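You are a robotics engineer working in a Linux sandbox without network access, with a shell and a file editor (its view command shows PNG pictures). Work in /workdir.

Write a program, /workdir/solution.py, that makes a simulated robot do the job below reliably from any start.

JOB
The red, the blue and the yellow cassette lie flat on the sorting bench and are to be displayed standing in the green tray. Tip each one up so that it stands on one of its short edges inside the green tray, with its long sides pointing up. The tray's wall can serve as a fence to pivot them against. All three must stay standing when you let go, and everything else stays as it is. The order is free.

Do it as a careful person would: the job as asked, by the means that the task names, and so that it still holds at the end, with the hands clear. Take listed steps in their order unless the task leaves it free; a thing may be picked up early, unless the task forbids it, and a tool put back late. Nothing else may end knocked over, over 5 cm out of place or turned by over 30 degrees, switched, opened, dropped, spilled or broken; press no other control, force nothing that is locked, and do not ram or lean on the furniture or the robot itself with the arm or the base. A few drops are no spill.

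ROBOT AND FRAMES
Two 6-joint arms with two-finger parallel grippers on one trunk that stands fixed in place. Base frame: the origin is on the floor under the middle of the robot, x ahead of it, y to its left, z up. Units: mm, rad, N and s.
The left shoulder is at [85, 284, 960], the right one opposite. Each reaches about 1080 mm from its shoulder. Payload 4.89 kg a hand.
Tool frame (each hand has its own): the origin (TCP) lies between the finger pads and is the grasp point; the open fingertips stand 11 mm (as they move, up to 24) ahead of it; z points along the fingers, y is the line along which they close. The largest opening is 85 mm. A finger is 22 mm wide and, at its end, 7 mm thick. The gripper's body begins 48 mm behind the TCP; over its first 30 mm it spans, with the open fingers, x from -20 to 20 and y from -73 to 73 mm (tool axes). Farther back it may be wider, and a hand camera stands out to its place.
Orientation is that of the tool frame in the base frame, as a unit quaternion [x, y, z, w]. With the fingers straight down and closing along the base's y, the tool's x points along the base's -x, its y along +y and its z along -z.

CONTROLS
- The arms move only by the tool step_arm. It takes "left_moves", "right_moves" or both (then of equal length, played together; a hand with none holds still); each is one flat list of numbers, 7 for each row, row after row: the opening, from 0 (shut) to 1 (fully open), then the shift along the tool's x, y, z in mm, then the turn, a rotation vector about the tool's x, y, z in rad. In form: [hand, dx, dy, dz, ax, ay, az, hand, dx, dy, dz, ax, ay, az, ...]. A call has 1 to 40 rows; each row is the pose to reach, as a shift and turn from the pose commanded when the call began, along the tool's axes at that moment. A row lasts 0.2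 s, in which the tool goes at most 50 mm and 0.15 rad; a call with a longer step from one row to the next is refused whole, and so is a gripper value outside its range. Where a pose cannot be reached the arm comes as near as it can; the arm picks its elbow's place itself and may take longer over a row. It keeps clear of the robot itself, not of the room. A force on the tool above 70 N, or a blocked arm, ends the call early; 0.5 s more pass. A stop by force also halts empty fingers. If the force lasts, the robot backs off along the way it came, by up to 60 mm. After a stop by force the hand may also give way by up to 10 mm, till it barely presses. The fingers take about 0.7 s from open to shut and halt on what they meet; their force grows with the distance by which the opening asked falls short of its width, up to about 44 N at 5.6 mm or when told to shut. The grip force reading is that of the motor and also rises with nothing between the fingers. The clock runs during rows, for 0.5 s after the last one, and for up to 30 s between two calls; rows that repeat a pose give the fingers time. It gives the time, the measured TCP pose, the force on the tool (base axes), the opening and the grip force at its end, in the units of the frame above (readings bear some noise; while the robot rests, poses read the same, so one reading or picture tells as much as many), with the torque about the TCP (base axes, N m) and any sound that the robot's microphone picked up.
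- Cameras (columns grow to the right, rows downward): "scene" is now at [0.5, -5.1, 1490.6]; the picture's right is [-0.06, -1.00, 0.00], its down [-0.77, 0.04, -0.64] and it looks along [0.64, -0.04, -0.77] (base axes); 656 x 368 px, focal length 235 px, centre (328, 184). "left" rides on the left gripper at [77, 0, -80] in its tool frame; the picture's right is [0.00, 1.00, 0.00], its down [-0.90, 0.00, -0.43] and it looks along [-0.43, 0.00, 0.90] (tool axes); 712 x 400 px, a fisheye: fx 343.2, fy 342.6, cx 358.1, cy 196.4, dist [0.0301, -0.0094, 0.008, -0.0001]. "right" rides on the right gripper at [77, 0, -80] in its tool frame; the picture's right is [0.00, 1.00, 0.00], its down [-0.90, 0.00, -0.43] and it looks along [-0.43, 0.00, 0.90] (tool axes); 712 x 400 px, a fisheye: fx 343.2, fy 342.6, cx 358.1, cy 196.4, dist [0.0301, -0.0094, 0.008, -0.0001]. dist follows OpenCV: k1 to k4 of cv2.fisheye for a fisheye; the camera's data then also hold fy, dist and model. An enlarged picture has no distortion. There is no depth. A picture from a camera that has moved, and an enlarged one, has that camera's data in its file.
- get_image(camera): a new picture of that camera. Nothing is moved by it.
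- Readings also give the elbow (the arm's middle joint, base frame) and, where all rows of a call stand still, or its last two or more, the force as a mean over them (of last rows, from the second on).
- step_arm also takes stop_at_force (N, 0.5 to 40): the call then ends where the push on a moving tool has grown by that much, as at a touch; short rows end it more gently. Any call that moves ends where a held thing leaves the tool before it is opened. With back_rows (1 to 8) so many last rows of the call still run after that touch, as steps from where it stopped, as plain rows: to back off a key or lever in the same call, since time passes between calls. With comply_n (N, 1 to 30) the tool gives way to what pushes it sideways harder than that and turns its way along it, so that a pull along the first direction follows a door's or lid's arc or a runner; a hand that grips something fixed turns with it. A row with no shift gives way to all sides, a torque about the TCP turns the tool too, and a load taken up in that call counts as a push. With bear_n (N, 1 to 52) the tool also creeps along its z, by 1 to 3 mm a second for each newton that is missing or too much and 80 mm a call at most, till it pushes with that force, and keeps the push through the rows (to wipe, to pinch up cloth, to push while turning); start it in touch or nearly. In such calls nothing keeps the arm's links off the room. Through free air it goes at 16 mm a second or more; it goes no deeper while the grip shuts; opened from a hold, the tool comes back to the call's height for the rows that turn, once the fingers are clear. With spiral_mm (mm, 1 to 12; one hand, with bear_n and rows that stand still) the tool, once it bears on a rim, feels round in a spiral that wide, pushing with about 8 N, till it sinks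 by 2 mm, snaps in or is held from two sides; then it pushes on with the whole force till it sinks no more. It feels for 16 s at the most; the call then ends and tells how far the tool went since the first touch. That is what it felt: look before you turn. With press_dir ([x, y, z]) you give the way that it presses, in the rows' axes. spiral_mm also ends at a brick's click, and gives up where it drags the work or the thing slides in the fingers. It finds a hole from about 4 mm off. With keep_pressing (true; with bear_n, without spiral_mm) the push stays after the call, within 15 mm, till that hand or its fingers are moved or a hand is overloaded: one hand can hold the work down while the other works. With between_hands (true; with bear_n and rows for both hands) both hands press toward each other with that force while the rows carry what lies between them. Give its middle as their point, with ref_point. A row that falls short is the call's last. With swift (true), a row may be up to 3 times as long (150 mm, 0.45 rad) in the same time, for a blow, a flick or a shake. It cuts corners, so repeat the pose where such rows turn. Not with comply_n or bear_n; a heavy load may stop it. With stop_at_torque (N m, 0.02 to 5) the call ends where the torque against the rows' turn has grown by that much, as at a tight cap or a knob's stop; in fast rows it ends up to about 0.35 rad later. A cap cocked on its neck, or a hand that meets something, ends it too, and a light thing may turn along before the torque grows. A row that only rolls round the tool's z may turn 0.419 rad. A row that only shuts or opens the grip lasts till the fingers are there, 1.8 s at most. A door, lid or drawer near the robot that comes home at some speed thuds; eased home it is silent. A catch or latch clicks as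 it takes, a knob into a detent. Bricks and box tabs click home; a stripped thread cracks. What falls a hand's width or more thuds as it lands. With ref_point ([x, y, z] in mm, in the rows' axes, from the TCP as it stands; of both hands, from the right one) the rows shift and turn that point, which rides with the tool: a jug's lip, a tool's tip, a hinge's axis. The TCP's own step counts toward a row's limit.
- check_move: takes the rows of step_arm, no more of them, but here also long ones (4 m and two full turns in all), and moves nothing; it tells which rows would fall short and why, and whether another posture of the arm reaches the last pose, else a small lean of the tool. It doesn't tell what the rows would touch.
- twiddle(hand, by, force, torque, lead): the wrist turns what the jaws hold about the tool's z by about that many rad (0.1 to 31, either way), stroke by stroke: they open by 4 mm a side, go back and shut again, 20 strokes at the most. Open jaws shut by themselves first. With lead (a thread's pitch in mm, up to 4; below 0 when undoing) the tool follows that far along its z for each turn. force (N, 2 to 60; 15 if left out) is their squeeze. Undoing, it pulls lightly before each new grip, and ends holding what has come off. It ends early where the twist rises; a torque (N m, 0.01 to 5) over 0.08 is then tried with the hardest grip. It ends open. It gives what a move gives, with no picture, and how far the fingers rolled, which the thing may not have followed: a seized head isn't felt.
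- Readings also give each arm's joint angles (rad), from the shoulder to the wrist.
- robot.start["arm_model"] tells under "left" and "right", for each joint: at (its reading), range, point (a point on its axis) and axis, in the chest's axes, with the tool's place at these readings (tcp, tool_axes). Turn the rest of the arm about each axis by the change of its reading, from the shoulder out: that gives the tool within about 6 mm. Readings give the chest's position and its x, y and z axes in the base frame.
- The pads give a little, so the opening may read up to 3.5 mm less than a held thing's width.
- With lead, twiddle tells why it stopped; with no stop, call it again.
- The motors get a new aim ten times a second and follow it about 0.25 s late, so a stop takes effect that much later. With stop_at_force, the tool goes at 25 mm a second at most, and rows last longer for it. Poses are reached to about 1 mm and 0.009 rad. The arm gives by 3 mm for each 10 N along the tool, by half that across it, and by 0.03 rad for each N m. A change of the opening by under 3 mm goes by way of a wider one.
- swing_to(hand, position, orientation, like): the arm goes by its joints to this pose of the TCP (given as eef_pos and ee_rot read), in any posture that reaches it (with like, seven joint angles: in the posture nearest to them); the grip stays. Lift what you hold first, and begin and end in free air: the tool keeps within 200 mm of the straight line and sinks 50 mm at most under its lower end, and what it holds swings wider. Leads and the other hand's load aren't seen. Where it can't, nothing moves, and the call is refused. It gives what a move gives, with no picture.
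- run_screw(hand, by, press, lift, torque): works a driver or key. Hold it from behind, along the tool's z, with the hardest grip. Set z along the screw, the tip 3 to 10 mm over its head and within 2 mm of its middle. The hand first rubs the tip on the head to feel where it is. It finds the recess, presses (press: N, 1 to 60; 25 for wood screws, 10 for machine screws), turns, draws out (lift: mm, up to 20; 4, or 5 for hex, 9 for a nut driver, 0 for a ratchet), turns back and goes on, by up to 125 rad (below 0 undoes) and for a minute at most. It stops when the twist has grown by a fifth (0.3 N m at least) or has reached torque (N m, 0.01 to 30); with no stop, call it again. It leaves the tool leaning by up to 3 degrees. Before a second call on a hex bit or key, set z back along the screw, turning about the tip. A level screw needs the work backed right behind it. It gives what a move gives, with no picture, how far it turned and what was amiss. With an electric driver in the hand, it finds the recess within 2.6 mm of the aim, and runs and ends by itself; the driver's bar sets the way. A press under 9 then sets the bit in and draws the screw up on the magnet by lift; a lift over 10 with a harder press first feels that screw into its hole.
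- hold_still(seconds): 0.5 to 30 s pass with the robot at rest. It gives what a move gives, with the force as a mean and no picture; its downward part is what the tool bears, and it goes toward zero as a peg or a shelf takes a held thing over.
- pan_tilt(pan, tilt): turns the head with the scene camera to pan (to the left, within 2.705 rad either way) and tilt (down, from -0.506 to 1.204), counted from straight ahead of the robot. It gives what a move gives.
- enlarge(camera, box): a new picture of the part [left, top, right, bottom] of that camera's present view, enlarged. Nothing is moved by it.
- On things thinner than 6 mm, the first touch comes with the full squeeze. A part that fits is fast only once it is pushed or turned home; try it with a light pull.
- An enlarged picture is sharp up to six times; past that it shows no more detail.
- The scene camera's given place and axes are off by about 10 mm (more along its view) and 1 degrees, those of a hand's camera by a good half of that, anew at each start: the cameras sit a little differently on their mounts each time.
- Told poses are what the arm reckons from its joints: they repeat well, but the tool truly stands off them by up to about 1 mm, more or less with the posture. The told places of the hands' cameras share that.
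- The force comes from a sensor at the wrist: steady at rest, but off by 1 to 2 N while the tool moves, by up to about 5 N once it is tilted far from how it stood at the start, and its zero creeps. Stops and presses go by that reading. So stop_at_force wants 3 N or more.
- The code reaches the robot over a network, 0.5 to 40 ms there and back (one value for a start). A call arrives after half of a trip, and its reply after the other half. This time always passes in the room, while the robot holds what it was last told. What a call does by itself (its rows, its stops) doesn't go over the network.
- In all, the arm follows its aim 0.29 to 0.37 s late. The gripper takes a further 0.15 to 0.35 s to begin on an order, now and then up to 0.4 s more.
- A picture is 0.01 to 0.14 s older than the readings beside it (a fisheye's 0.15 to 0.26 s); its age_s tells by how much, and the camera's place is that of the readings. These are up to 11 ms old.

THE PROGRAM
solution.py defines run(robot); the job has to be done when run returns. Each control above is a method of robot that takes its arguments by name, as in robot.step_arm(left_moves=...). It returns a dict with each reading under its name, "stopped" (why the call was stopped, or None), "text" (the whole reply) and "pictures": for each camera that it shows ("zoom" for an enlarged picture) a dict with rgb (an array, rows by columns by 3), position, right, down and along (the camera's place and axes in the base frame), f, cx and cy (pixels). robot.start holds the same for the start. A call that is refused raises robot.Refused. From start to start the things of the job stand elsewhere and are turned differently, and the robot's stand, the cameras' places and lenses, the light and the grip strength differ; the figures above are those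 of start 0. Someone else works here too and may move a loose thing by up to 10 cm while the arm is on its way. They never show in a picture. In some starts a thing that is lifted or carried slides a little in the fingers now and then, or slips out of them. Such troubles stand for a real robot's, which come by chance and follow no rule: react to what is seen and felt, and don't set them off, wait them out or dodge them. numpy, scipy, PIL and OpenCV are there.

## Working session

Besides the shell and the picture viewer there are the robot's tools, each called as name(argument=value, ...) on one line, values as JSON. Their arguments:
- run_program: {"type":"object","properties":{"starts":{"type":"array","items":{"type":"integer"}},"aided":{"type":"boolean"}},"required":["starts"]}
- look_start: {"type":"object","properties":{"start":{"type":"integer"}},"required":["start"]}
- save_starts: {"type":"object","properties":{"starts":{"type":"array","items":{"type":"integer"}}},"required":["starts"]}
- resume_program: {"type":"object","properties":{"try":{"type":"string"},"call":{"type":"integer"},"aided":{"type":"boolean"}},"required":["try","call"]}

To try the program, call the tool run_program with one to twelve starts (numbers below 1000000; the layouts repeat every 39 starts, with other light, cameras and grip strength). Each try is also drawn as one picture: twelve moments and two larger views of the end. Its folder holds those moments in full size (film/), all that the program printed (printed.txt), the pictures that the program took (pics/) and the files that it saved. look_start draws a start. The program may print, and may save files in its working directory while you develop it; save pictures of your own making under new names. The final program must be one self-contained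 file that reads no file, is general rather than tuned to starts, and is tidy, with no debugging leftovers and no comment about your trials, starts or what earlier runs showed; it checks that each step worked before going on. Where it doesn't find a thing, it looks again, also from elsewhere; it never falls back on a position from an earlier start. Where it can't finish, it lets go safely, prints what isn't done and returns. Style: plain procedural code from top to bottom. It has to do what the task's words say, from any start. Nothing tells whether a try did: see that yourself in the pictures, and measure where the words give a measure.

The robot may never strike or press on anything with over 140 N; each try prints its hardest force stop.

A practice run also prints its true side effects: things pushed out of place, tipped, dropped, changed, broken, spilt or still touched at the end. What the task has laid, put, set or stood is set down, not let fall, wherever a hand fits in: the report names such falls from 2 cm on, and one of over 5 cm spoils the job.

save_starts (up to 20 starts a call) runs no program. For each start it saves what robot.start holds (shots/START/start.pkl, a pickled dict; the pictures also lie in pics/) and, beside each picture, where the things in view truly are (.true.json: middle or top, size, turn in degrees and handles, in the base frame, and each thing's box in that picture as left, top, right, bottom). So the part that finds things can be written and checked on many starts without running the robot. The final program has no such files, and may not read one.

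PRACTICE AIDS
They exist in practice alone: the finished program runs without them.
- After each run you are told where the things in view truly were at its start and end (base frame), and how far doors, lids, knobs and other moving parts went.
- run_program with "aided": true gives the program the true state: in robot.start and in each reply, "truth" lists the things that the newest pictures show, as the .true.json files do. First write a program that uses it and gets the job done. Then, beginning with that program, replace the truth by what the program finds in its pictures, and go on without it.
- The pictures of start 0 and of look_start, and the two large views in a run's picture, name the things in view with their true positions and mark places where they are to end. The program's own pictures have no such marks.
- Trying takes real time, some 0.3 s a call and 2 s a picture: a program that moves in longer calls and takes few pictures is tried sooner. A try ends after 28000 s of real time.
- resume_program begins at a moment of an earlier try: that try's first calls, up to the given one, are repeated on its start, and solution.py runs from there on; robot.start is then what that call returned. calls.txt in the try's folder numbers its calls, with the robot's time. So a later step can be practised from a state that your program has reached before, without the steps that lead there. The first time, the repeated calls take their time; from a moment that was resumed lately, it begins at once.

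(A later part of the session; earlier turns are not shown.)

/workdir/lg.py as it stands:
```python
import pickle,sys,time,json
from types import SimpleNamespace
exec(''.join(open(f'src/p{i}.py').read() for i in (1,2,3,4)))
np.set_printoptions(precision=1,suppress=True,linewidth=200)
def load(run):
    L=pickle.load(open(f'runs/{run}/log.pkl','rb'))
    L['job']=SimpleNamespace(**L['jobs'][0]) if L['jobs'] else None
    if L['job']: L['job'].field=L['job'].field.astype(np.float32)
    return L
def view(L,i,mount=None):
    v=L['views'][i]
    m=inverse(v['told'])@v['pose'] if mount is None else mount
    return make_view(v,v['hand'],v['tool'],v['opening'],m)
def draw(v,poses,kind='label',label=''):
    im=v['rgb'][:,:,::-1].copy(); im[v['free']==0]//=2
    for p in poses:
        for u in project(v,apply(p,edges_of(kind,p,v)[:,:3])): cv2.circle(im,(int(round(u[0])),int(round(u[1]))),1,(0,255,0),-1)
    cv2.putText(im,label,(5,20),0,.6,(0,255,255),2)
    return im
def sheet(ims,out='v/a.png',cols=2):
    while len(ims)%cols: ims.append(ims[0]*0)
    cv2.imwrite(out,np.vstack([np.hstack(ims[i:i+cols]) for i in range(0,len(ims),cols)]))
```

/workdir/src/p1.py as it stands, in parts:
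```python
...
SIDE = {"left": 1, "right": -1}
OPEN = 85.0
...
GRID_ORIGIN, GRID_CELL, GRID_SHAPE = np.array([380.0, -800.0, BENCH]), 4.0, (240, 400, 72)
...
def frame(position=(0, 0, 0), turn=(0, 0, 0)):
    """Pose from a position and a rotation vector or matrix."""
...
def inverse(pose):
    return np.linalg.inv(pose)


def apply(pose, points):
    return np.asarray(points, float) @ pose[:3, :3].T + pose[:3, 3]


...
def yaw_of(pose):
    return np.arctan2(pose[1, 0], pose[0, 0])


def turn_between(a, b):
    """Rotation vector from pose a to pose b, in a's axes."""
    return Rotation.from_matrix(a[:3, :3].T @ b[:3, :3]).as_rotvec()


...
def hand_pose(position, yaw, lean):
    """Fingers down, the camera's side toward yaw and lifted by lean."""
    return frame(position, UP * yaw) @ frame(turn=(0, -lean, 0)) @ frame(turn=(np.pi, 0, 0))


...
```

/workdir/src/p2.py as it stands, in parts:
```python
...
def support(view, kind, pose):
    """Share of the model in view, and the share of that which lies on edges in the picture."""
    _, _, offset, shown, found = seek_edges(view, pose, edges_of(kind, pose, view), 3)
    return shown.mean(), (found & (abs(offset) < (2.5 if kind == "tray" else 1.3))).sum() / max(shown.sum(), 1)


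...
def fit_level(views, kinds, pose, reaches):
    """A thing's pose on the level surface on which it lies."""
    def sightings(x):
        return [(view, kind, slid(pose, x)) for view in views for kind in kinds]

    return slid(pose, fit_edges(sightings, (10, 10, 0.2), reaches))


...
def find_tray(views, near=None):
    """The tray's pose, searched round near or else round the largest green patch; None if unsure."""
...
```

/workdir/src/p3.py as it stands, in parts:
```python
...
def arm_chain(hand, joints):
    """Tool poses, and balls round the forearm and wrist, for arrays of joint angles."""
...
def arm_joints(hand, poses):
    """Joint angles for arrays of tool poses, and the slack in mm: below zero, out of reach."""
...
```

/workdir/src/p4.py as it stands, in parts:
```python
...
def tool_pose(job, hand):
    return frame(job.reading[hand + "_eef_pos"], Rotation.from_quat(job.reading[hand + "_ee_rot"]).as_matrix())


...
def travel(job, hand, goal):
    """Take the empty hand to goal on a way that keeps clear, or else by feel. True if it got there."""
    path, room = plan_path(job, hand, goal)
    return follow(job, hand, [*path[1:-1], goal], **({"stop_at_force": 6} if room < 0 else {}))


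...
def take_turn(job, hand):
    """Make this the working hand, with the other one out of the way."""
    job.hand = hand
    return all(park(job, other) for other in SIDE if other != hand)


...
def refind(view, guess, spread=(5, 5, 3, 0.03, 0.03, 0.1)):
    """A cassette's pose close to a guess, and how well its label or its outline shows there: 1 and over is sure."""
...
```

```bash
cd /workdir; cat > x5.py <<'E'

def run(robot):
    import pickle,re
    job = SimpleNamespace(robot=robot, reading=robot.start, opening=dict.fromkeys(SIDE, OPEN), mount=dict.fromkeys(SIDE, frame()), tray=frame(), cassettes={}, field=np.full(GRID_SHAPE, 300, np.float32))
    seed=int(robot.start['left_eef_pos'][0]*10)
    rng=np.random.default_rng(seed)
    out=[]
    for hand in SIDE:
        take_turn(job,hand)
        s=SIDE[hand]
        travel(job,hand,hand_pose((750,s*150,1060),s*np.pi/2*1.2,0))
        T=tool_pose(job,hand); q0=arm_joints(hand,T)[0]
        n=0
        while n<200:
            G=hand_pose((rng.uniform(480,1130),s*rng.uniform(-330,560),rng.uniform(815,1000)),rng.uniform(-np.pi,np.pi),rng.uniform(-1.2,0.95))
            q,slack=arm_joints(hand,G)
            if slack<0: continue
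            Q=np.linspace(q0,q,31)[1:]
            P=arm_chain(hand,Q)[0]
            rows=[(1,*apply(inverse(T),p[:3,3]),*turn_between(T,p)) for p in P]
            try:
                r=robot.check_move(**{hand+'_moves':np.ravel(rows).tolist()})
            except robot.Refused as e:
                out.append((hand,Q,'REF '+str(e))); n+=1; continue
            out.append((hand,Q,r['text'])); n+=1
    pickle.dump(out,open('reach.pkl','wb'))
    print(len(out),sum('short' in o[2] for o in out))
E
cat src/p1.py src/p2.py src/p3.py src/p4.py x5.py > solution.py
```

```text
(no output)
```

run_program(starts=[0,2,7], aided=true)

```text
start 0: the program ran to its end; ended at 15 s after 404 calls; force stops 0; side effects: none; picture: runs/017_start0/film.png
truly, at the start (base frame, mm): cassette middle [729.0, 489.0, 806.0], turned -68.0 degrees; sell tray top [701.0, 20.0, 804.0], turned -75.0 degrees; cassette middle [757.0, -252.0, 806.0], turned -153.0 degrees; cassette middle [903.0, 26.0, 806.0], turned -83.0 degrees; tray middle [701.0, 20.0, 825.0], turned -75.0 degrees; hinged disc case lid middle [934.0, 430.0, 809.0], turned to -0.0 degrees (shut 0.0, open 120.0); hinged disc case middle [935.0, 430.0, 804.0], turned -90.0 degrees; battery tester contact slider middle [937.0, -275.0, 837.0], slid to 0.0 (shut 0.0, open 13.0); battery middle [900.0, -390.0, 825.0], turned -33.0 degrees; battery middle [900.0, -426.0, 825.0], turned -56.0 degrees
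truly, at the end (base frame, mm): cassette middle [729.0, 489.0, 806.0], turned -68.0 degrees; sell tray top [701.0, 20.0, 804.0], turned -75.0 degrees; cassette middle [757.0, -252.0, 806.0], turned -153.0 degrees; cassette middle [903.0, 26.0, 806.0], turned -83.0 degrees; tray middle [701.0, 20.0, 825.0], turned -75.0 degrees; battery tester contact slider middle [937.0, -275.0, 837.0], slid to 0.0 (shut 0.0, open 13.0); battery tester middle [960.0, -240.0, 825.0], turned -90.0 degrees; battery middle [900.0, -390.0, 825.0], turned -33.0 degrees; battery middle [940.0, -390.0, 825.0], turned -71.0 degrees; cassette rewinder crank middle [1003.0, 65.0, 862.0], turned to 0.0 degrees (shut 0.0, open 360.0); battery middle [900.0, -426.0, 825.0], turned -56.0 degrees; battery middle [940.0, -426.0, 825.0], turned -59.0 degrees; battery middle [900.0, -462.0, 825.0], turned -47.0 degrees; cassette rewinder lid middle [977.0, 170.0, 879.0], turned to -0.0 degrees (shut 0.0, open 100.0); battery middle [940.0, -462.0, 825.0], turned -23.0 degrees
truly, parts that move: hinged disc case lid turns from 0 (shut) to 120 (open) degrees: -0 at the start, -0 to -0 on the way, -0 at the end; battery tester contact slider slides from 0 (shut) to 13 (open) mm: 0 at the start, 0 to 0 on the way, 0 at the end; cassette rewinder lid turns from 0 (shut) to 100 (open) degrees: -0 at the start, -0 to -0 on the way, -0 at the end; cassette rewinder crank turns from 0 (shut) to 360 (open) degrees: 0 at the start, 0 to 0 on the way, 0 at the end
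400 71

start 2: the program ran to its end; ended at 15 s after 404 calls; force stops 0; side effects: none; picture: runs/017_start2/film.png
truly, at the start (base frame, mm): cassette middle [768.0, 247.0, 806.0], turned 143.0 degrees; sell tray top [740.0, -42.0, 804.0], turned 95.0 degrees; cassette middle [816.0, -424.0, 806.0], turned 104.0 degrees; cassette middle [955.0, -42.0, 806.0], turned 7.0 degrees; tray middle [740.0, -42.0, 825.0], turned 95.0 degrees; battery tester contact slider middle [937.0, -325.0, 837.0], slid to 0.0 (shut 0.0, open 13.0); battery middle [900.0, -440.0, 825.0], turned -33.0 degrees; battery middle [900.0, -476.0, 825.0], turned -56.0 degrees; battery tester middle [960.0, -290.0, 825.0], turned -90.0 degrees; battery middle [940.0, -440.0, 825.0], turned -71.0 degrees; battery middle [900.0, -512.0, 825.0], turned -47.0 degrees
truly, at the end (base frame, mm): cassette middle [768.0, 247.0, 806.0], turned 143.0 degrees; sell tray top [740.0, -42.0, 804.0], turned 95.0 degrees; cassette middle [816.0, -424.0, 806.0], turned 104.0 degrees; cassette middle [955.0, -42.0, 806.0], turned 7.0 degrees; tray middle [740.0, -42.0, 825.0], turned 95.0 degrees; battery tester contact slider middle [937.0, -325.0, 837.0], slid to 0.0 (shut 0.0, open 13.0); battery tester middle [960.0, -290.0, 825.0], turned -90.0 degrees; cassette rewinder crank middle [1003.0, 15.0, 862.0], turned to 0.0 degrees (shut 0.0, open 360.0); cassette rewinder lid middle [977.0, 120.0, 879.0], turned to -0.0 degrees (shut 0.0, open 100.0); battery middle [900.0, -440.0, 825.0], turned -33.0 degrees; battery middle [940.0, -440.0, 825.0], turned -71.0 degrees; cassette rewinder middle [980.0, 120.0, 837.0], turned -90.0 degrees; battery middle [900.0, -476.0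, 825.0], turned -56.0 degrees; battery middle [940.0, -476.0, 825.0], turned -59.0 degrees; mantel clock second hand middle [1186.0, -160.0, 949.0], turned to 0.0 degrees (shut 0.0, open 360.0)
truly, parts that move: battery tester contact slider slides from 0 (shut) to 13 (open) mm: 0 at the start, 0 to 0 on the way, 0 at the end; cassette rewinder lid turns from 0 (shut) to 100 (open) degrees: -0 at the start, -0 to -0 on the way, -0 at the end; cassette rewinder crank turns from 0 (shut) to 360 (open) degrees: 0 at the start, 0 to 0 on the way, 0 at the end; hinged disc case lid turns from 0 (shut) to 120 (open) degrees: -0 at the start, -0 to -0 on the way, -0 at the end; mantel clock second hand turns from 0 (shut) to 360 (open) degrees: 0 at the start, 0 to 0 on the way, 0 at the end
400 58

start 7: the program ran to its end; ended at 17 s after 404 calls; force stops 0; side effects: none; picture: runs/017_start7/film.png
truly, at the start (base frame, mm): cassette middle [713.0, 492.0, 806.0], turned 148.0 degrees; sell tray top [702.0, 26.0, 804.0], turned -155.0 degrees; cassette middle [761.0, -211.0, 806.0], turned 180.0 degrees; cassette middle [921.0, -23.0, 806.0], turned -82.0 degrees; tray middle [702.0, 26.0, 825.0], turned -155.0 degrees
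truly, at the end (base frame, mm): cassette middle [713.0, 492.0, 806.0], turned 148.0 degrees; sell tray top [702.0, 26.0, 804.0], turned -155.0 degrees; cassette middle [761.0, -211.0, 806.0], turned 180.0 degrees; cassette middle [921.0, -23.0, 806.0], turned -82.0 degrees; tray middle [702.0, 26.0, 825.0], turned -155.0 degrees; battery tester contact slider middle [937.0, -275.0, 837.0], slid to 0.0 (shut 0.0, open 13.0); battery tester middle [960.0, -240.0, 825.0], turned -90.0 degrees; battery middle [900.0, -390.0, 825.0], turned -33.0 degrees; cassette rewinder crank middle [1003.0, 66.0, 862.0], turned to 0.0 degrees (shut 0.0, open 360.0); battery middle [940.0, -390.0, 825.0], turned -71.0 degrees; battery middle [900.0, -426.0, 825.0], turned -56.0 degrees; battery middle [940.0, -426.0, 825.0], turned -59.0 degrees; battery middle [900.0, -462.0, 825.0], turned -47.0 degrees; cassette rewinder lid middle [977.0, 170.0, 879.0], turned to -0.0 degrees (shut 0.0, open 100.0); battery middle [940.0, -462.0, 825.0], turned -23.0 degrees
truly, parts that move: cassette rewinder lid turns from 0 (shut) to 100 (open) degrees: -0 at the start, -0 to -0 on the way, -0 at the end; cassette rewinder crank turns from 0 (shut) to 360 (open) degrees: 0 at the start, 0 to 0 on the way, 0 at the end; hinged disc case lid turns from 0 (shut) to 120 (open) degrees: -0 at the start, -0 to -0 on the way, -0 at the end; battery tester contact slider slides from 0 (shut) to 13 (open) mm: 0 at the start, 0 to 0 on the way, 0 at the end
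400 47
```

```bash
cd /workdir; cat > t17.py <<'E'
from lg import *
import re,collections
import matplotlib; matplotlib.use('Agg'); import matplotlib.pyplot as plt
np.set_printoptions(precision=2,suppress=True)
D=sum((pickle.load(open(f'runs/017_start{i}/reach.pkl','rb')) for i in (0,2,7)),[])
ok=[];bad=[];why=collections.Counter()
for hand,Q,t in D:
    if t.startswith('REF'): why[t[:40]]+=1; continue
    m=re.search(r'\(row (\d+): ([^;]*)',t)
    if m:
        k=int(m[1])-1; bad.append((hand,Q[k],m[2])); why[m[2]]+=1; ok+=[(hand,q) for q in Q[:k][-6:]]
    else: ok+=[(hand,q) for q in Q[-6:]]
print(why)
O=np.array([q for h,q in ok]);B=np.array([b[1] for b in bad])
fig,ax=plt.subplots(2,3,figsize=(15,9))
for a,(i,j) in zip(ax.ravel(),[(4,5),(3,4),(2,3),(0,1),(3,5),(1,2)]):
    a.plot(O[:,i],O[:,j],'.',ms=2,c='0.6')
    for w in why: 
        b=np.array([x[1] for x in bad if x[2]==w])
        if len(b): a.plot(b[:,i],b[:,j],'.',label=w)
    a.set_xlabel('q%d'%i);a.set_ylabel('q%d'%j)
ax[0,0].legend(fontsize=7);plt.tight_layout();plt.savefig('v/a.png',dpi=80)
pickle.dump((ok,bad),open('v/reach.pkl','wb'))
E
python3 t17.py
```

```text
Traceback (most recent call last):
  File "/workdir/t17.py", line 3, in <module>
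    import matplotlib; matplotlib.use('Agg'); import matplotlib.pyplot as plt
    ^^^^^^^^^^^^^^^^^
ModuleNotFoundError: No module named 'matplotlib'
```

View /workdir/v/a.png

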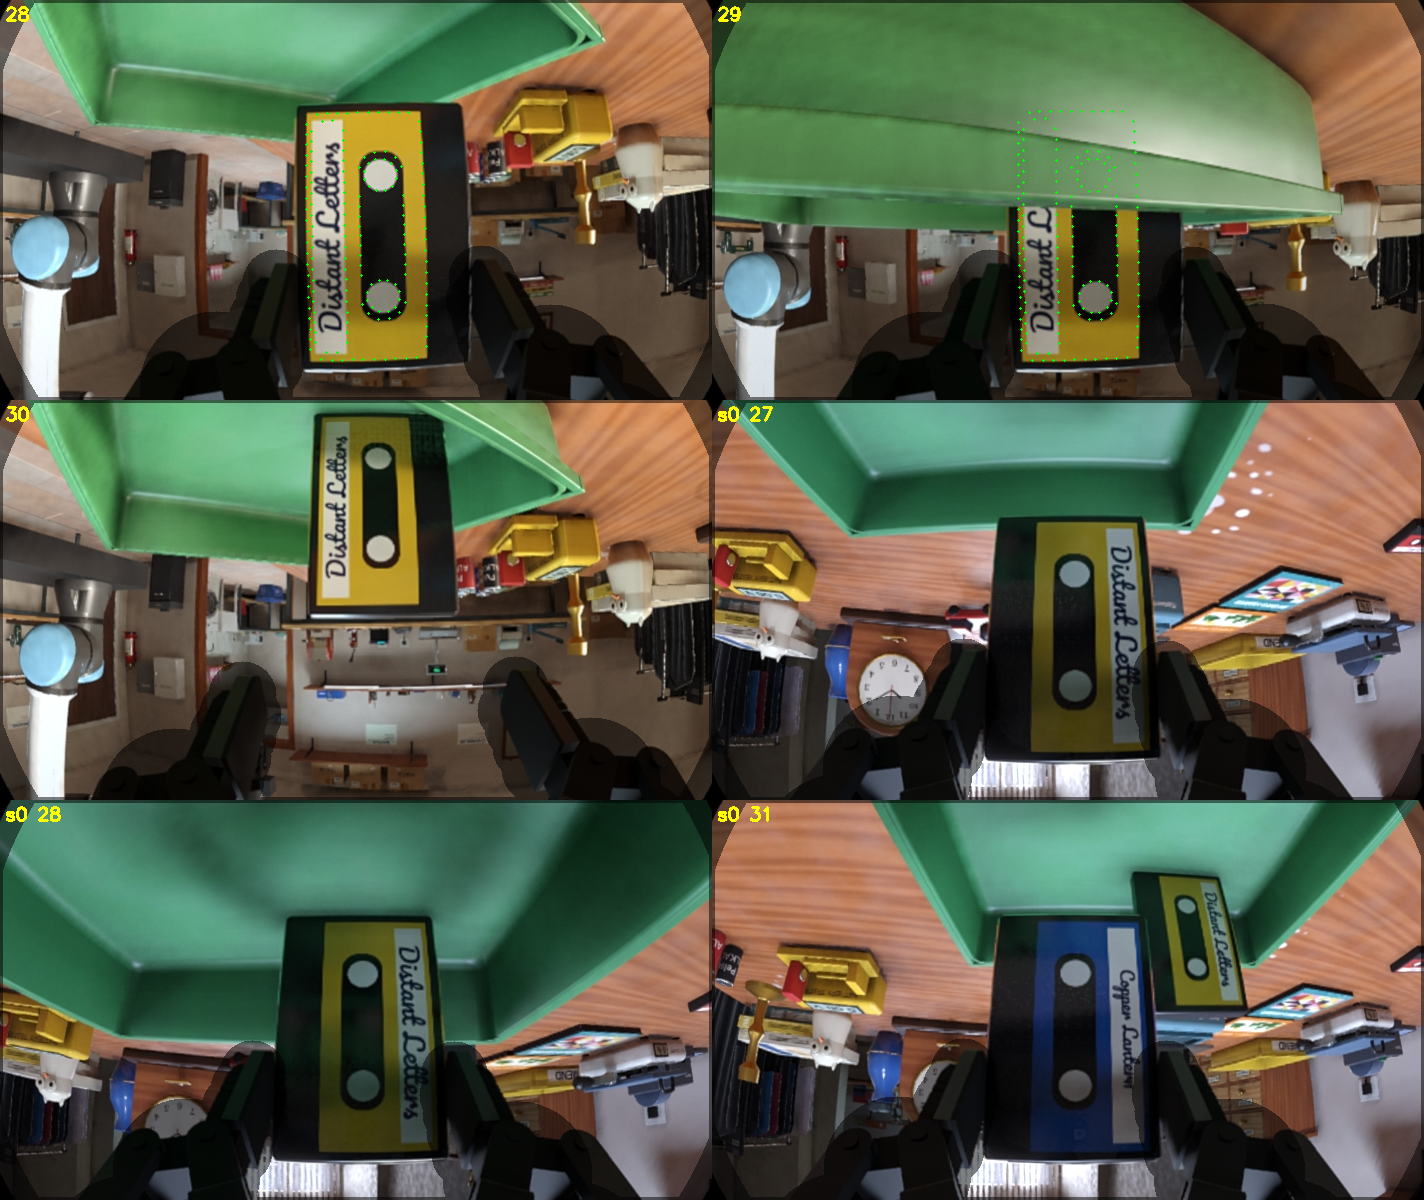

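```bash
cd /workdir; cat > t17.py <<'E'
from lg import *
import re,collections
np.set_printoptions(precision=2,suppress=True)
D=sum((pickle.load(open(f'runs/017_start{i}/reach.pkl','rb')) for i in (0,2,7)),[])
ok=[];bad=[];why=collections.Counter()
for hand,Q,t in D:
    if t.startswith('REF'): why[t[:40]]+=1; continue
    m=re.search(r'\(row (\d+): ([^;]*)',t)
    if m:
        k=int(m[1])-1; bad.append((hand,Q[k],m[2])); why[m[2]]+=1; ok+=[(hand,q) for q in Q[:k][-6:]]
    else: ok+=[(hand,q) for q in Q[-6:]]
print(why)
O=np.array([q for h,q in ok]);B=np.array([b[1] for b in bad])
ims=[]
for (i,j) in [(4,5),(3,4),(2,3),(0,1),(3,5),(1,2)]:
    im=np.full((360,440,3),255,np.uint8); lo=O.min(0)-.1;hi=O.max(0)+.2
    f=lambda q:(int((q[i]-lo[i])/(hi[i]-lo[i])*430),int(350-(q[j]-lo[j])/(hi[j]-lo[j])*340))
    for q in O: cv2.circle(im,f(q),1,(170,170,170),-1)
    for h,q,w in bad: cv2.circle(im,f(q),2,[(0,0,255),(255,0,0),(0,160,0),(0,0,0)][list(why).index(w)%4],-1)
    cv2.putText(im,f'x q{i} {lo[i]:.1f}..{hi[i]:.1f}  y q{j} {lo[j]:.1f}..{hi[j]:.1f}',(5,14),0,.5,(0,0,0),1); ims.append(im)
sheet(ims,cols=3)
pickle.dump((ok,bad),open('v/reach.pkl','wb'))
E
python3 t17.py
```

```text
Counter({'joint 6 at its end (1 is at the shoulder)': 159, 'joint 3 at its end (1 is at the shoulder)': 12, "the arm would meet the robot's body": 5})
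```

View /workdir/v/a.png

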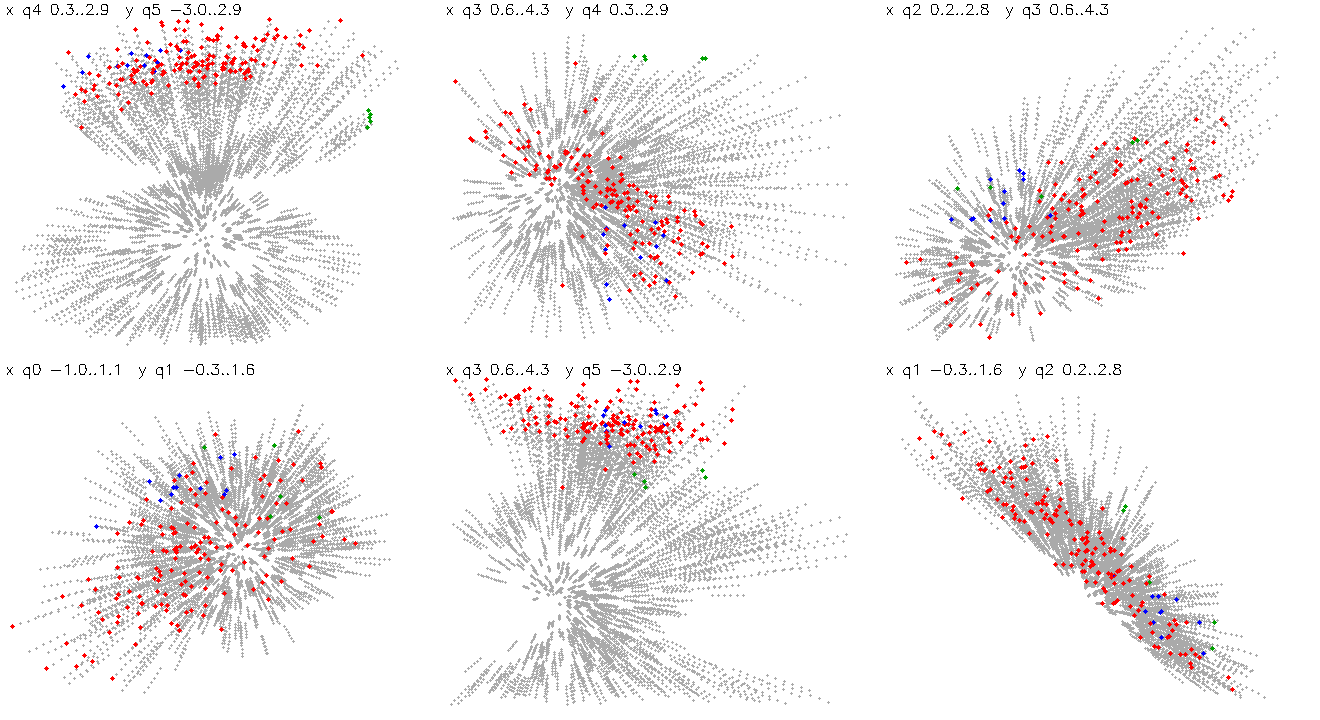

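```bash
cd /workdir; f() { sed "s/, ('t'[^)]*)//; s/stopped in row/row/; s/the force on the tool changed.*got//" | cut -c1-260; }; grep -n "" runs/015_start3/log.txt | awk '/plan_grasp  blue/{p=1} p' | grep -v "find_near\|approach" | head -60 | f; echo; awk '/pick  blue/{p=1} p' runs/015_start6/log.txt | head -8 | f
```

```text
42:[87] plan_grasp  blue -> (right,<837.4,-169.6,822.3 yaw-80 xz25.0 zz-0.91>,17.3)
43:[90] look #34 right <835.3,-158.8,890.2 yaw-80 xz25.0 zz-0.91> 85.2 [('c', [731.0, 230.0, 806.0], 164.0, 0), ('c', [841.0, -190.0, 806.0], 100.0, 0), ('c', [785.0, 59.0, 854.0], 32.0, 90)]
45:[90] sight  blue -> True
47:[94] pick  blue right <837.4,-169.6,822.3 yaw-80 xz25.0 zz-0.91> -> <12.0,-0.0,24.6 yaw180 xz-25.0 zz-0.91>
48:[94]    carry room 22.0 cost 2.7 0/0 15/0 30/0 45/0 60/0 75/0 90/24 90/24 90/24 90/24 90/24 90/49 90/74 90/74 90/74 90/74 90/74
49:[97] look #35 right <700.1,-14.3,945.4 yaw168 xz-64.8 zz-0.43> 64.1 [('c', [731.0, 230.0, 806.0], 164.0, 0), ('c', [718.0, -18.0, 914.0], -13.0, 85), ('c', [785.0, 59.0, 854.0], 32.0, 90)]
50:[97] held_pose   blue <12.0,-0.0,24.6 yaw180 xz-25.0 zz-0.91> -> <19.3,0.0,31.4 yaw180 xz-21.0 zz-0.93>
51:[97] tray_moved   -> False
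52:[97] bring  blue right <12.0,-0.0,24.6 yaw180 xz-25.0 zz-0.91> -> (<717.7,-17.3,854.0 yaw-21 xz90.0 zz0.00>,<19.3,0.0,31.4 yaw180 xz-21.0 zz-0.93>)
53:[99]   stop t=171.7 row 11 (right hand):  [696.1, -12.9, 883.6] [-2.4, -1.3, 0.7] 64.1
54:[100] look #36 right <696.1,-12.9,883.6 yaw168 xz-69.4 zz-0.35> 64.1 [('c', [731.0, 230.0, 806.0], 164.0, 0), ('c', [716.0, -17.0, 854.0], -8.0, 90), ('c', [785.0, 59.0, 854.0], -44.0, 90)]
55:[100] held_pose   blue <19.3,0.0,31.4 yaw180 xz-21.0 zz-0.93> -> <21.7,0.0,27.0 yaw180 xz-14.0 zz-0.97>
56:[102]   stop t=176.2 row 11 (right hand):  [696.7, -12.8, 881.0] [-2.7, -0.7, 1.2] 64.1
57:[103] look #37 right <696.7,-12.8,881.0 yaw168 xz-76.1 zz-0.24> 64.1 [('c', [731.0, 230.0, 806.0], 164.0, 0), ('c', [720.0, -18.0, 854.0], 168.0, 97), ('c', [785.0, 59.0, 854.0], -12.0, 90)]
58:[103] held_pose   blue <21.7,0.0,27.0 yaw180 xz-14.0 zz-0.97> -> <21.7,0.0,27.0 yaw180 xz-14.0 zz-0.97>
59:[103] set_down  blue right <19.3,0.0,31.4 yaw180 xz-21.0 zz-0.93> <717.7,-17.3,854.0 yaw-21 xz90.0 zz0.00> -> None
60:[106] look #38 right <673.5,-7.9,932.2 yaw168 xz-76.1 zz-0.24> 85.2 [('c', [731.0, 230.0, 806.0], 164.0, 0), ('c', [697.0, -1.0, 810.0], 175.0, 180), ('c', [785.0, 59.0, 854.0], 43.0, 90)]
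62:[108] look #39 right <574.0,-16.8,1042.8 yaw180 xz-34.3 zz-0.83> 85.2 [('c', [731.0, 230.0, 806.0], 164.0, 0), ('c', [697.0, -1.0, 810.0], 175.0, 180), ('c', [785.0, 59.0, 854.0], 43.0, 90)]
64:[110] look #40 right <615.6,84.2,1041.5 yaw135 xz-34.4 zz-0.83> 84.7 [('c', [731.0, 230.0, 806.0], 164.0, 0), ('c', [697.0, -1.0, 810.0], 175.0, 180), ('c', [785.0, 59.0, 854.0], 43.0, 90)]
66:[110] sight  blue -> False
67:[110] survey from view 41
68:[166] look #67 right <915.7,-648.2,1070.9 yaw1 xz38.1 zz-0.79> 84.7 [('c', [731.0, 230.0, 806.0], 164.0, 0), ('c', [697.0, -1.0, 810.0], 175.0, 180), ('c', [785.0, 59.0, 854.0], 43.0, 90)]
70:[169] look #68 right <641.3,59.2,1043.6 yaw-180 xz-34.6 zz-0.82> 84.7 [('c', [731.0, 230.0, 806.0], 164.0, 0), ('c', [697.0, -1.0, 810.0], 175.0, 180), ('c', [785.0, 59.0, 854.0], 43.0, 90)]
72:[169] sight  yellow -> True
73:[169] survey {'yellow': '<787.5,59.3,851.7 yaw-9 xz89.2 zz0.01>', 'red': '<732.0,227.8,806.0 yaw164 xz0.0 zz1.00>', 'blue': '<698.6,-1.0,810.0 yaw-5 xz0.0 zz1.00>'} <733.4,19.4,825.0 yaw93 xz0.0 zz1.00> [array([10.6,  0.2,  6.8]), array([  3.9,   5.6, -10.6
74:[169] plan_grasp  blue -> (left,<711.2,-2.2,826.3 yaw175 xz25.0 zz-0.91>,11.9)
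75:[172] look #69 left <720.2,-2.9,891.8 yaw175 xz25.4 zz-0.90> 85.2 [('c', [731.0, 230.0, 806.0], 164.0, 0), ('c', [697.0, -1.0, 810.0], 175.0, 180), ('c', [785.0, 59.0, 854.0], 43.0, 90)]
77:[172] sight  blue -> True
79:[176] pick  blue left <711.2,-2.2,826.3 yaw175 xz25.0 zz-0.91> -> <4.7,-0.0,20.3 yaw180 xz-24.9 zz-0.91>
80:[176]    carry room 20.2 cost 3.3 -0/6 15/6 30/6 45/6 60/6 75/6 90/24 90/49 90/74
81:[177]   stop t=300.5 row 16 (left hand): the held thing left the tool; the commanded pose is now the measured one [701.8, -22.0, 936.8] [-0.7, -2.0, 3.4] 13.7
82:[177] bring  blue left <4.7,-0.0,20.3 yaw180 xz-24.9 zz-0.91> -> (<717.3,-17.4,854.0 yaw10 xz90.0 zz0.00>,<4.7,-0.0,20.3 yaw180 xz-24.9 zz-0.91>)
83:[178] survey from view 70
84:[233] look #96 right <914.7,-576.1,1070.1 yaw0 xz37.8 zz-0.79> 84.7 [('c', [731.0, 230.0, 806.0], 164.0, 0), ('c', [755.0, -7.0, 810.0], -156.0, 180), ('c', [795.0, 69.0, 854.0], -117.0, 90)]
86:[236] look #97 right <643.1,59.3,1040.8 yaw-180 xz-34.4 zz-0.82> 85.2 [('c', [731.0, 230.0, 806.0], 164.0, 0), ('c', [755.0, -7.0, 810.0], -156.0, 180), ('c', [795.0, 69.0, 854.0], -117.0, 90)]
88:[238] look #98 right <685.9,-42.5,1040.4 yaw-135 xz-34.1 zz-0.83> 84.7 [('c', [731.0, 230.0, 806.0], 164.0, 0), ('c', [755.0, -7.0, 810.0], -156.0, 180), ('c', [795.0, 69.0, 854.0], -117.0, 90)]
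90:[238] sight  yellow -> True
91:[238] survey {'yellow': '<793.4,62.7,857.9 yaw-80 xz88.7 zz-0.01>', 'red': '<731.9,227.4,806.0 yaw164 xz0.0 zz1.00>', 'blue': '<754.0,-7.8,810.0 yaw23 xz0.0 zz1.00>'} <733.4,19.1,825.0 yaw93 xz0.0 zz1.00> [array([10.6,  0.2,  6.8]), array([  3.9,   5.6, -10
92:[238] plan_grasp  blue -> (left,<742.4,-12.8,826.3 yaw23 xz25.0 zz-0.91>,0.8)
93:[238] plan_slide  blue -> (left,20,arr(9, 4, 4),<729.0,17.2,810.0 yaw23 xz0.0 zz1.00>)
94:[241] look #99 left <743.6,-13.1,912.1 yaw23 xz25.0 zz-0.91> 19.7 [('c', [731.0, 230.0, 806.0], 164.0, 0), ('c', [755.0, -7.0, 810.0], -156.0, 180), ('c', [795.0, 69.0, 854.0], -117.0, 90)]
96:[241] sight  blue -> True
98:[243]   stop t=413.0 row 10 (left hand):  [753.7, -10.2, 842.1] [-0.2, -0.8, 1.8] 19.7
99:[247] look #100 left <719.7,13.7,911.4 yaw23 xz24.5 zz-0.91> 19.7 [('c', [731.0, 230.0, 806.0], 164.0, 0), ('c', [730.0, 20.0, 810.0], -157.0, 180), ('c', [795.0, 69.0, 854.0], 34.0, 90)]
101:[247] sight  blue -> True
102:[247] slide  blue left 20 arr(9, 4, 4) <729.0,17.2,810.0 yaw23 xz0.0 zz1.00> -> None
103:[247] plan_grasp  blue -> (left,<709.7,7.7,826.3 yaw23 xz25.0 zz-0.91>,21.2)
104:[249] look #101 left <700.2,3.5,893.3 yaw23 xz25.4 zz-0.90> 85.2 [('c', [731.0, 230.0, 806.0], 164.0, 0), ('c', [730.0, 20.0, 810.0], -157.0, 180), ('c', [795.0, 69.0, 854.0], 34.0, 90)]
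106:[249] sight  blue -> True
108:[253] pick  blue left <709.7,7.7,826.3 yaw23 xz25.0 zz-0.91> -> <12.5,-0.0,23.7 yaw0 xz24.7 zz-0.91>
109:[253]    carry room 17.0 cost 5.4 -0/6 15/6 30/6 45/24 60/6 75/24 75/24 75/24 90/24 90/49 90/74
110:[256] look #102 left <701.4,-22.8,944.9 yaw-163 xz-65.6 zz-0.41> 64.1 [('c', [731.0, 230.0, 806.0], 164.0, 0), ('c', [719.0, -17.0, 919.0], -159.0, 89), ('c', [795.0, 69.0, 854.0], 33.0, 90)]
111:[256] held_pose   blue <12.5,-0.0,23.7 yaw0 xz24.7 zz-0.91> -> <14.8,0.0,28.6 yaw0 xz26.0 zz-0.90>
112:[256] tray_moved   -> False
113:[256] bring  blue left <12.5,-0.0,23.7 yaw0 xz24.7 zz-0.91> -> (<717.3,-17.8,854.0 yaw-172 xz-90.0 zz0.00>,<14.8,0.0,28.6 yaw0 xz26.0 zz-0.90>)
114:[258]   stop t=441.6 row 10 (left hand):  [699.0, -24.5, 881.1] [-0.3, -1.6, 4.0] 64.1
115:[259] look #103 left <699.0,-24.5,881.1 yaw-162 xz-63.8 zz-0.44> 64.1 [('c', [731.0, 230.0, 806.0], 164.0, 0), ('c', [716.0, -18.0, 854.0], 35.0, 91), ('c', [795.0, 69.0, 854.0], 101.0, 90)]
116:[259] held_pose   blue <14.8,0.0,28.6 yaw0 xz26.0 zz-0.90> -> <14.1,-0.0,23.3 yaw0 xz14.1 zz-0.97>
117:[261]   stop t=445.5 row 9 (left hand):  [699.0, -23.5, 876.5] [-0.1, -2.0, 4.5] 64.1
118:[262] look #104 left <699.0,-23.5,876.5 yaw-162 xz-76.3 zz-0.24> 64.1 [('c', [731.0, 230.0, 806.0], 164.0, 0), ('c', [721.0, -16.0, 854.0], -162.0, 78), ('c', [795.0, 69.0, 854.0], -25.0, 90)]

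[93] pick  blue right <717.1,-439.7,821.8 yaw3 xz45.0 zz-0.71> -> <8.9,0.0,31.5 yaw0 xz44.9 zz-0.71>
[93]    carry room 23.0 cost 2.9 -0/2 15/2 30/2 45/2 60/2 75/24 90/24 90/24 90/24 90/24 90/24 90/24 90/24 90/49 90/74 90/74 90/74 90/74
[95]   stop t=151.9 row 9 (right hand): the held thing left the tool; the commanded pose is now the measured one [726.5, -241.7, 903.0] [-0.3, -1.3, 2.0] 0.0
[95] bring  blue right <8.9,0.0,31.5 yaw0 xz44.9 zz-0.71> -> (<691.8,-73.2,854.0 yaw-178 xz-90.0 zz0.00>,<8.9,0.0,31.5 yaw0 xz44.9 zz-0.71>)
[96] survey from view 36
[152] look #62 right <915.2,-647.9,1070.2 yaw1 xz37.6 zz-0.79> 85.1 [('c', [724.0, 457.0, 806.0], -152.0, 0), ('c', [762.0, -301.0, 850.0], 160.0, 90), ('c', [744.0, 0.0, 854.0], -169.0, 90)]
[152] find_near   yellow -> None
[154] look #63 right <619.2,73.8,1037.9 yaw150 xz-34.5 zz-0.82> 85.1 [('c', [724.0, 457.0, 806.0], -152.0, 0), ('c', [762.0, -301.0, 850.0], 160.0, 90), ('c', [744.0, 0.0, 854.0], -169.0, 90)]
```

```bash
cd /workdir; sed -n '76p;78p;119,125p' runs/015_start3/log.txt | cut -c1-200; grep -n "noheld\|held_pose\|look #1[3-9][0-9]" runs/015_start3/log.txt | tail -12 | sed "s/, ('t'[^)]*)//" | cut -c1-230; cat > t18.py <<'E'
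from lg import *
L=load('015_start3')
ims=[]
for i in (35,36,69,102,103,104):
    v=view(L,i); ims.append(draw(v,[],'label',str(i)))
sheet(ims[:6])
E
python3 t18.py
```

```text
[172] find_near   blue -> <699.6,-0.5,809.7 yaw-5 xz-0.9 zz1.00>
[172] approach  left blue <711.2,-2.2,826.3 yaw175 xz25.0 zz-0.91> -> <712.2,-1.5,826.3 yaw175 xz25.0 zz-0.91>
[262] held_pose   blue <14.1,-0.0,23.3 yaw0 xz14.1 zz-0.97> -> <14.1,-0.0,23.3 yaw0 xz14.1 zz-0.97>
[262] set_down  blue left <14.8,0.0,28.6 yaw0 xz26.0 zz-0.90> <717.3,-17.8,854.0 yaw-172 xz-90.0 zz0.00> -> None
[265] look #105 left <675.8,-30.4,927.2 yaw-162 xz-76.3 zz-0.24> 84.7 [('c', [731.0, 230.0, 806.0], 164.0, 0), ('c', [699.0, -32.0, 810.0], -173.0, 0), ('c', [795.0, 69.0, 854.0], -4.0, 90), ('t', [73
[265] find_near   blue -> None
[267] look #106 left <573.7,-17.1,1046.8 yaw180 xz-34.4 zz-0.82> 84.7 [('c', [731.0, 230.0, 806.0], 164.0, 0), ('c', [699.0, -32.0, 810.0], -173.0, 0), ('c', [795.0, 69.0, 854.0], -4.0, 90), ('t', [73
[267] find_near   blue -> None
[267] sight  blue -> False
159:[351] held_pose   red <18.2,0.0,44.9 yaw180 xz-40.5 zz-0.76> -> <18.0,0.0,45.1 yaw180 xz-40.5 zz-0.76>
161:[354] look #141 left <724.6,-13.4,959.3 yaw108 xz-49.4 zz-0.65> 84.7 [('c', [737.0, -50.0, 854.0], -15.0, 90), ('c', [725.0, 21.0, 810.0], -173.0, 0), ('c', [795.0, 69.0, 854.0], -15.0, 90)]
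165:[356] look #142 left <684.6,13.5,889.6 yaw8 xz39.8 zz-0.77> 84.7 [('c', [737.0, -50.0, 854.0], -15.0, 90), ('c', [725.0, 21.0, 810.0], -173.0, 0), ('c', [795.0, 69.0, 854.0], -15.0, 90)]
171:[363] look #143 left <661.1,51.9,952.3 yaw-177 xz-50.1 zz-0.64> 64.1 [('c', [737.0, -50.0, 854.0], -13.0, 90), ('c', [678.0, 54.0, 919.0], 8.0, 89), ('c', [795.0, 69.0, 854.0], -12.0, 90)]
172:[363] held_pose   blue <10.8,0.0,30.4 yaw0 xz39.9 zz-0.77> -> <10.8,0.0,30.4 yaw0 xz39.9 zz-0.77>
176:[366] look #144 left <661.8,51.7,887.7 yaw-177 xz-50.1 zz-0.64> 64.1 [('c', [737.0, -50.0, 854.0], 121.0, 90), ('c', [678.0, 53.0, 854.0], 6.0, 89), ('c', [795.0, 69.0, 854.0], 121.0, 90)]
177:[366] held_pose   blue <10.8,0.0,30.4 yaw0 xz39.9 zz-0.77> -> <-6.0,0.0,19.5 yaw0 xz40.0 zz-0.77>
179:[369] look #145 left <642.5,50.3,948.2 yaw-177 xz-50.1 zz-0.64> 84.7 [('c', [737.0, -50.0, 854.0], 46.0, 90), ('c', [677.0, 53.0, 854.0], 4.0, 90), ('c', [795.0, 69.0, 854.0], 47.0, 90)]
182:[370] look #146 left <642.5,50.3,948.2 yaw-177 xz-50.1 zz-0.64> 84.7 [('c', [737.0, -50.0, 854.0], 46.0, 90), ('c', [677.0, 53.0, 854.0], 4.0, 90), ('c', [795.0, 69.0, 854.0], 47.0, 90)]
185:[371] look #147 left <642.5,50.3,948.2 yaw-177 xz-50.1 zz-0.64> 84.7 [('c', [737.0, -50.0, 854.0], 46.0, 90), ('c', [677.0, 53.0, 854.0], 4.0, 90), ('c', [795.0, 69.0, 854.0], 47.0, 90)]
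187:[373] look #148 left <660.0,30.3,1040.8 yaw-165 xz-34.3 zz-0.83> 84.7 [('c', [737.0, -50.0, 854.0], 46.0, 90), ('c', [677.0, 53.0, 854.0], 4.0, 90), ('c', [795.0, 69.0, 854.0], 47.0, 90)]
190:[374] look #149 left <660.0,30.3,1040.8 yaw-165 xz-34.3 zz-0.83> 84.7 [('c', [737.0, -50.0, 854.0], 46.0, 90), ('c', [677.0, 53.0, 854.0], 4.0, 90), ('c', [795.0, 69.0, 854.0], 47.0, 90)]
```

View /workdir/v/a.png

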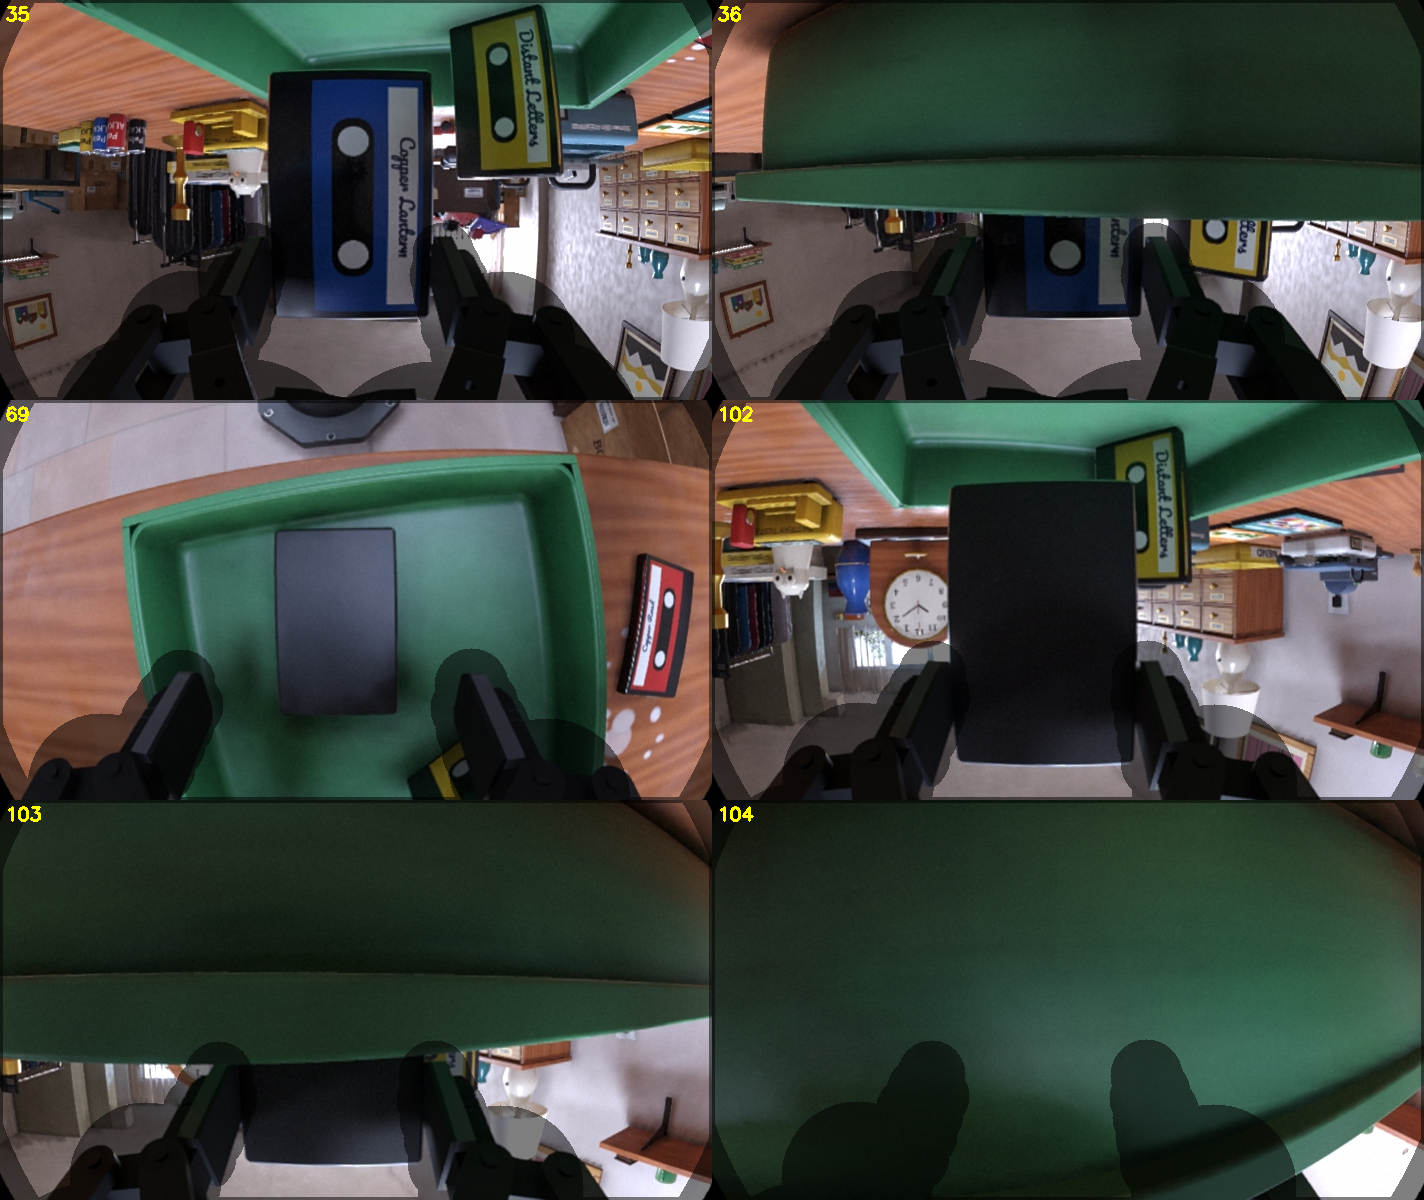

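```bash
cd /workdir; cat > t19.py <<'E'
from lg import *
ims=[]
def fm(p): return None if p is None else (p[:3,3].round(1).tolist(),round(np.degrees(yaw_of(p)),1))
for run,idx in (('015_start1',(30,31)),('015_start4',(39,))):
    L=load(run); job=L['job']
    if run.endswith('4'): idx=[[i for i,v in enumerate(L['views']) if v['opening']<66 and v['opening']>60][4]]
    for i in idx:
        v=view(L,i)
        t=fit_level([v],['tray'],job.tray,(10,6,4,3)); print(run,i,fm(job.tray),fm(t),support(v,'tray',job.tray),support(v,'tray',t),fm(find_tray([v],job.tray)))
        ims.append(draw(v,[job.tray],'tray',str(i)))
L=load('015_start3'); job=SimpleNamespace(**L['jobs'][-1])
held=frame((10.8,0,30.4),np.column_stack([(np.cos(.696),0,np.sin(.696)),(0,-1,0),(np.sin(.696),0,-np.cos(.696))]))
for i in (143,144):
    v=view(L,i); p,s=refind(v,v['tool']@held,(6, 2, 3, 0.02, 0.08, 0.03)); print(s,support(v,'label',p),support(v,'shell',p),inverse(v['tool'])@p)
    ims.append(draw(v,[p],'label',str(i)))
sheet(ims[:6])
E
python3 t19.py
```

```text
015_start1 30 ([749.8, -41.8, 825.0], np.float64(49.1)) ([741.2, -43.4, 825.0], np.float64(50.3)) (np.float64(0.4523809523809524), np.float64(0.05263157894736842)) (np.float64(0.42857142857142855), np.float64(0.5833333333333334)) None
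015_start1 31 ([749.8, -41.8, 825.0], np.float64(49.1)) ([741.2, -39.8, 825.0], np.float64(50.2)) (np.float64(0.8548387096774194), np.float64(0.11320754716981132)) (np.float64(0.8225806451612904), np.float64(0.47058823529411764)) None
015_start4 37 ([733.9, -27.1, 825.0], np.float64(8.8)) ([722.9, -28.5, 825.0], np.float64(8.5)) (np.float64(1.0), np.float64(0.34375)) (np.float64(0.984375), np.float64(0.3968253968253968)) None
0.6679035250463822 (np.float64(0.9451219512195121), np.float64(0.2)) (np.float64(0.7129629629629629), np.float64(0.4675324675324675)) [[ 0.7  0.   0.7 15.7]
 [-0.  -1.   0.   3.4]
 [ 0.7 -0.  -0.7 28.1]
 [ 0.   0.   0.   1. ]]
0.23508137432188064 (np.float64(0.975609756097561), np.float64(0.04375)) (np.float64(0.7314814814814815), np.float64(0.16455696202531644)) [[ 0.8 -0.   0.6  7. ]
 [-0.  -1.   0.   2.4]
 [ 0.6 -0.  -0.8 31. ]
 [ 0.   0.   0.   1. ]]
```

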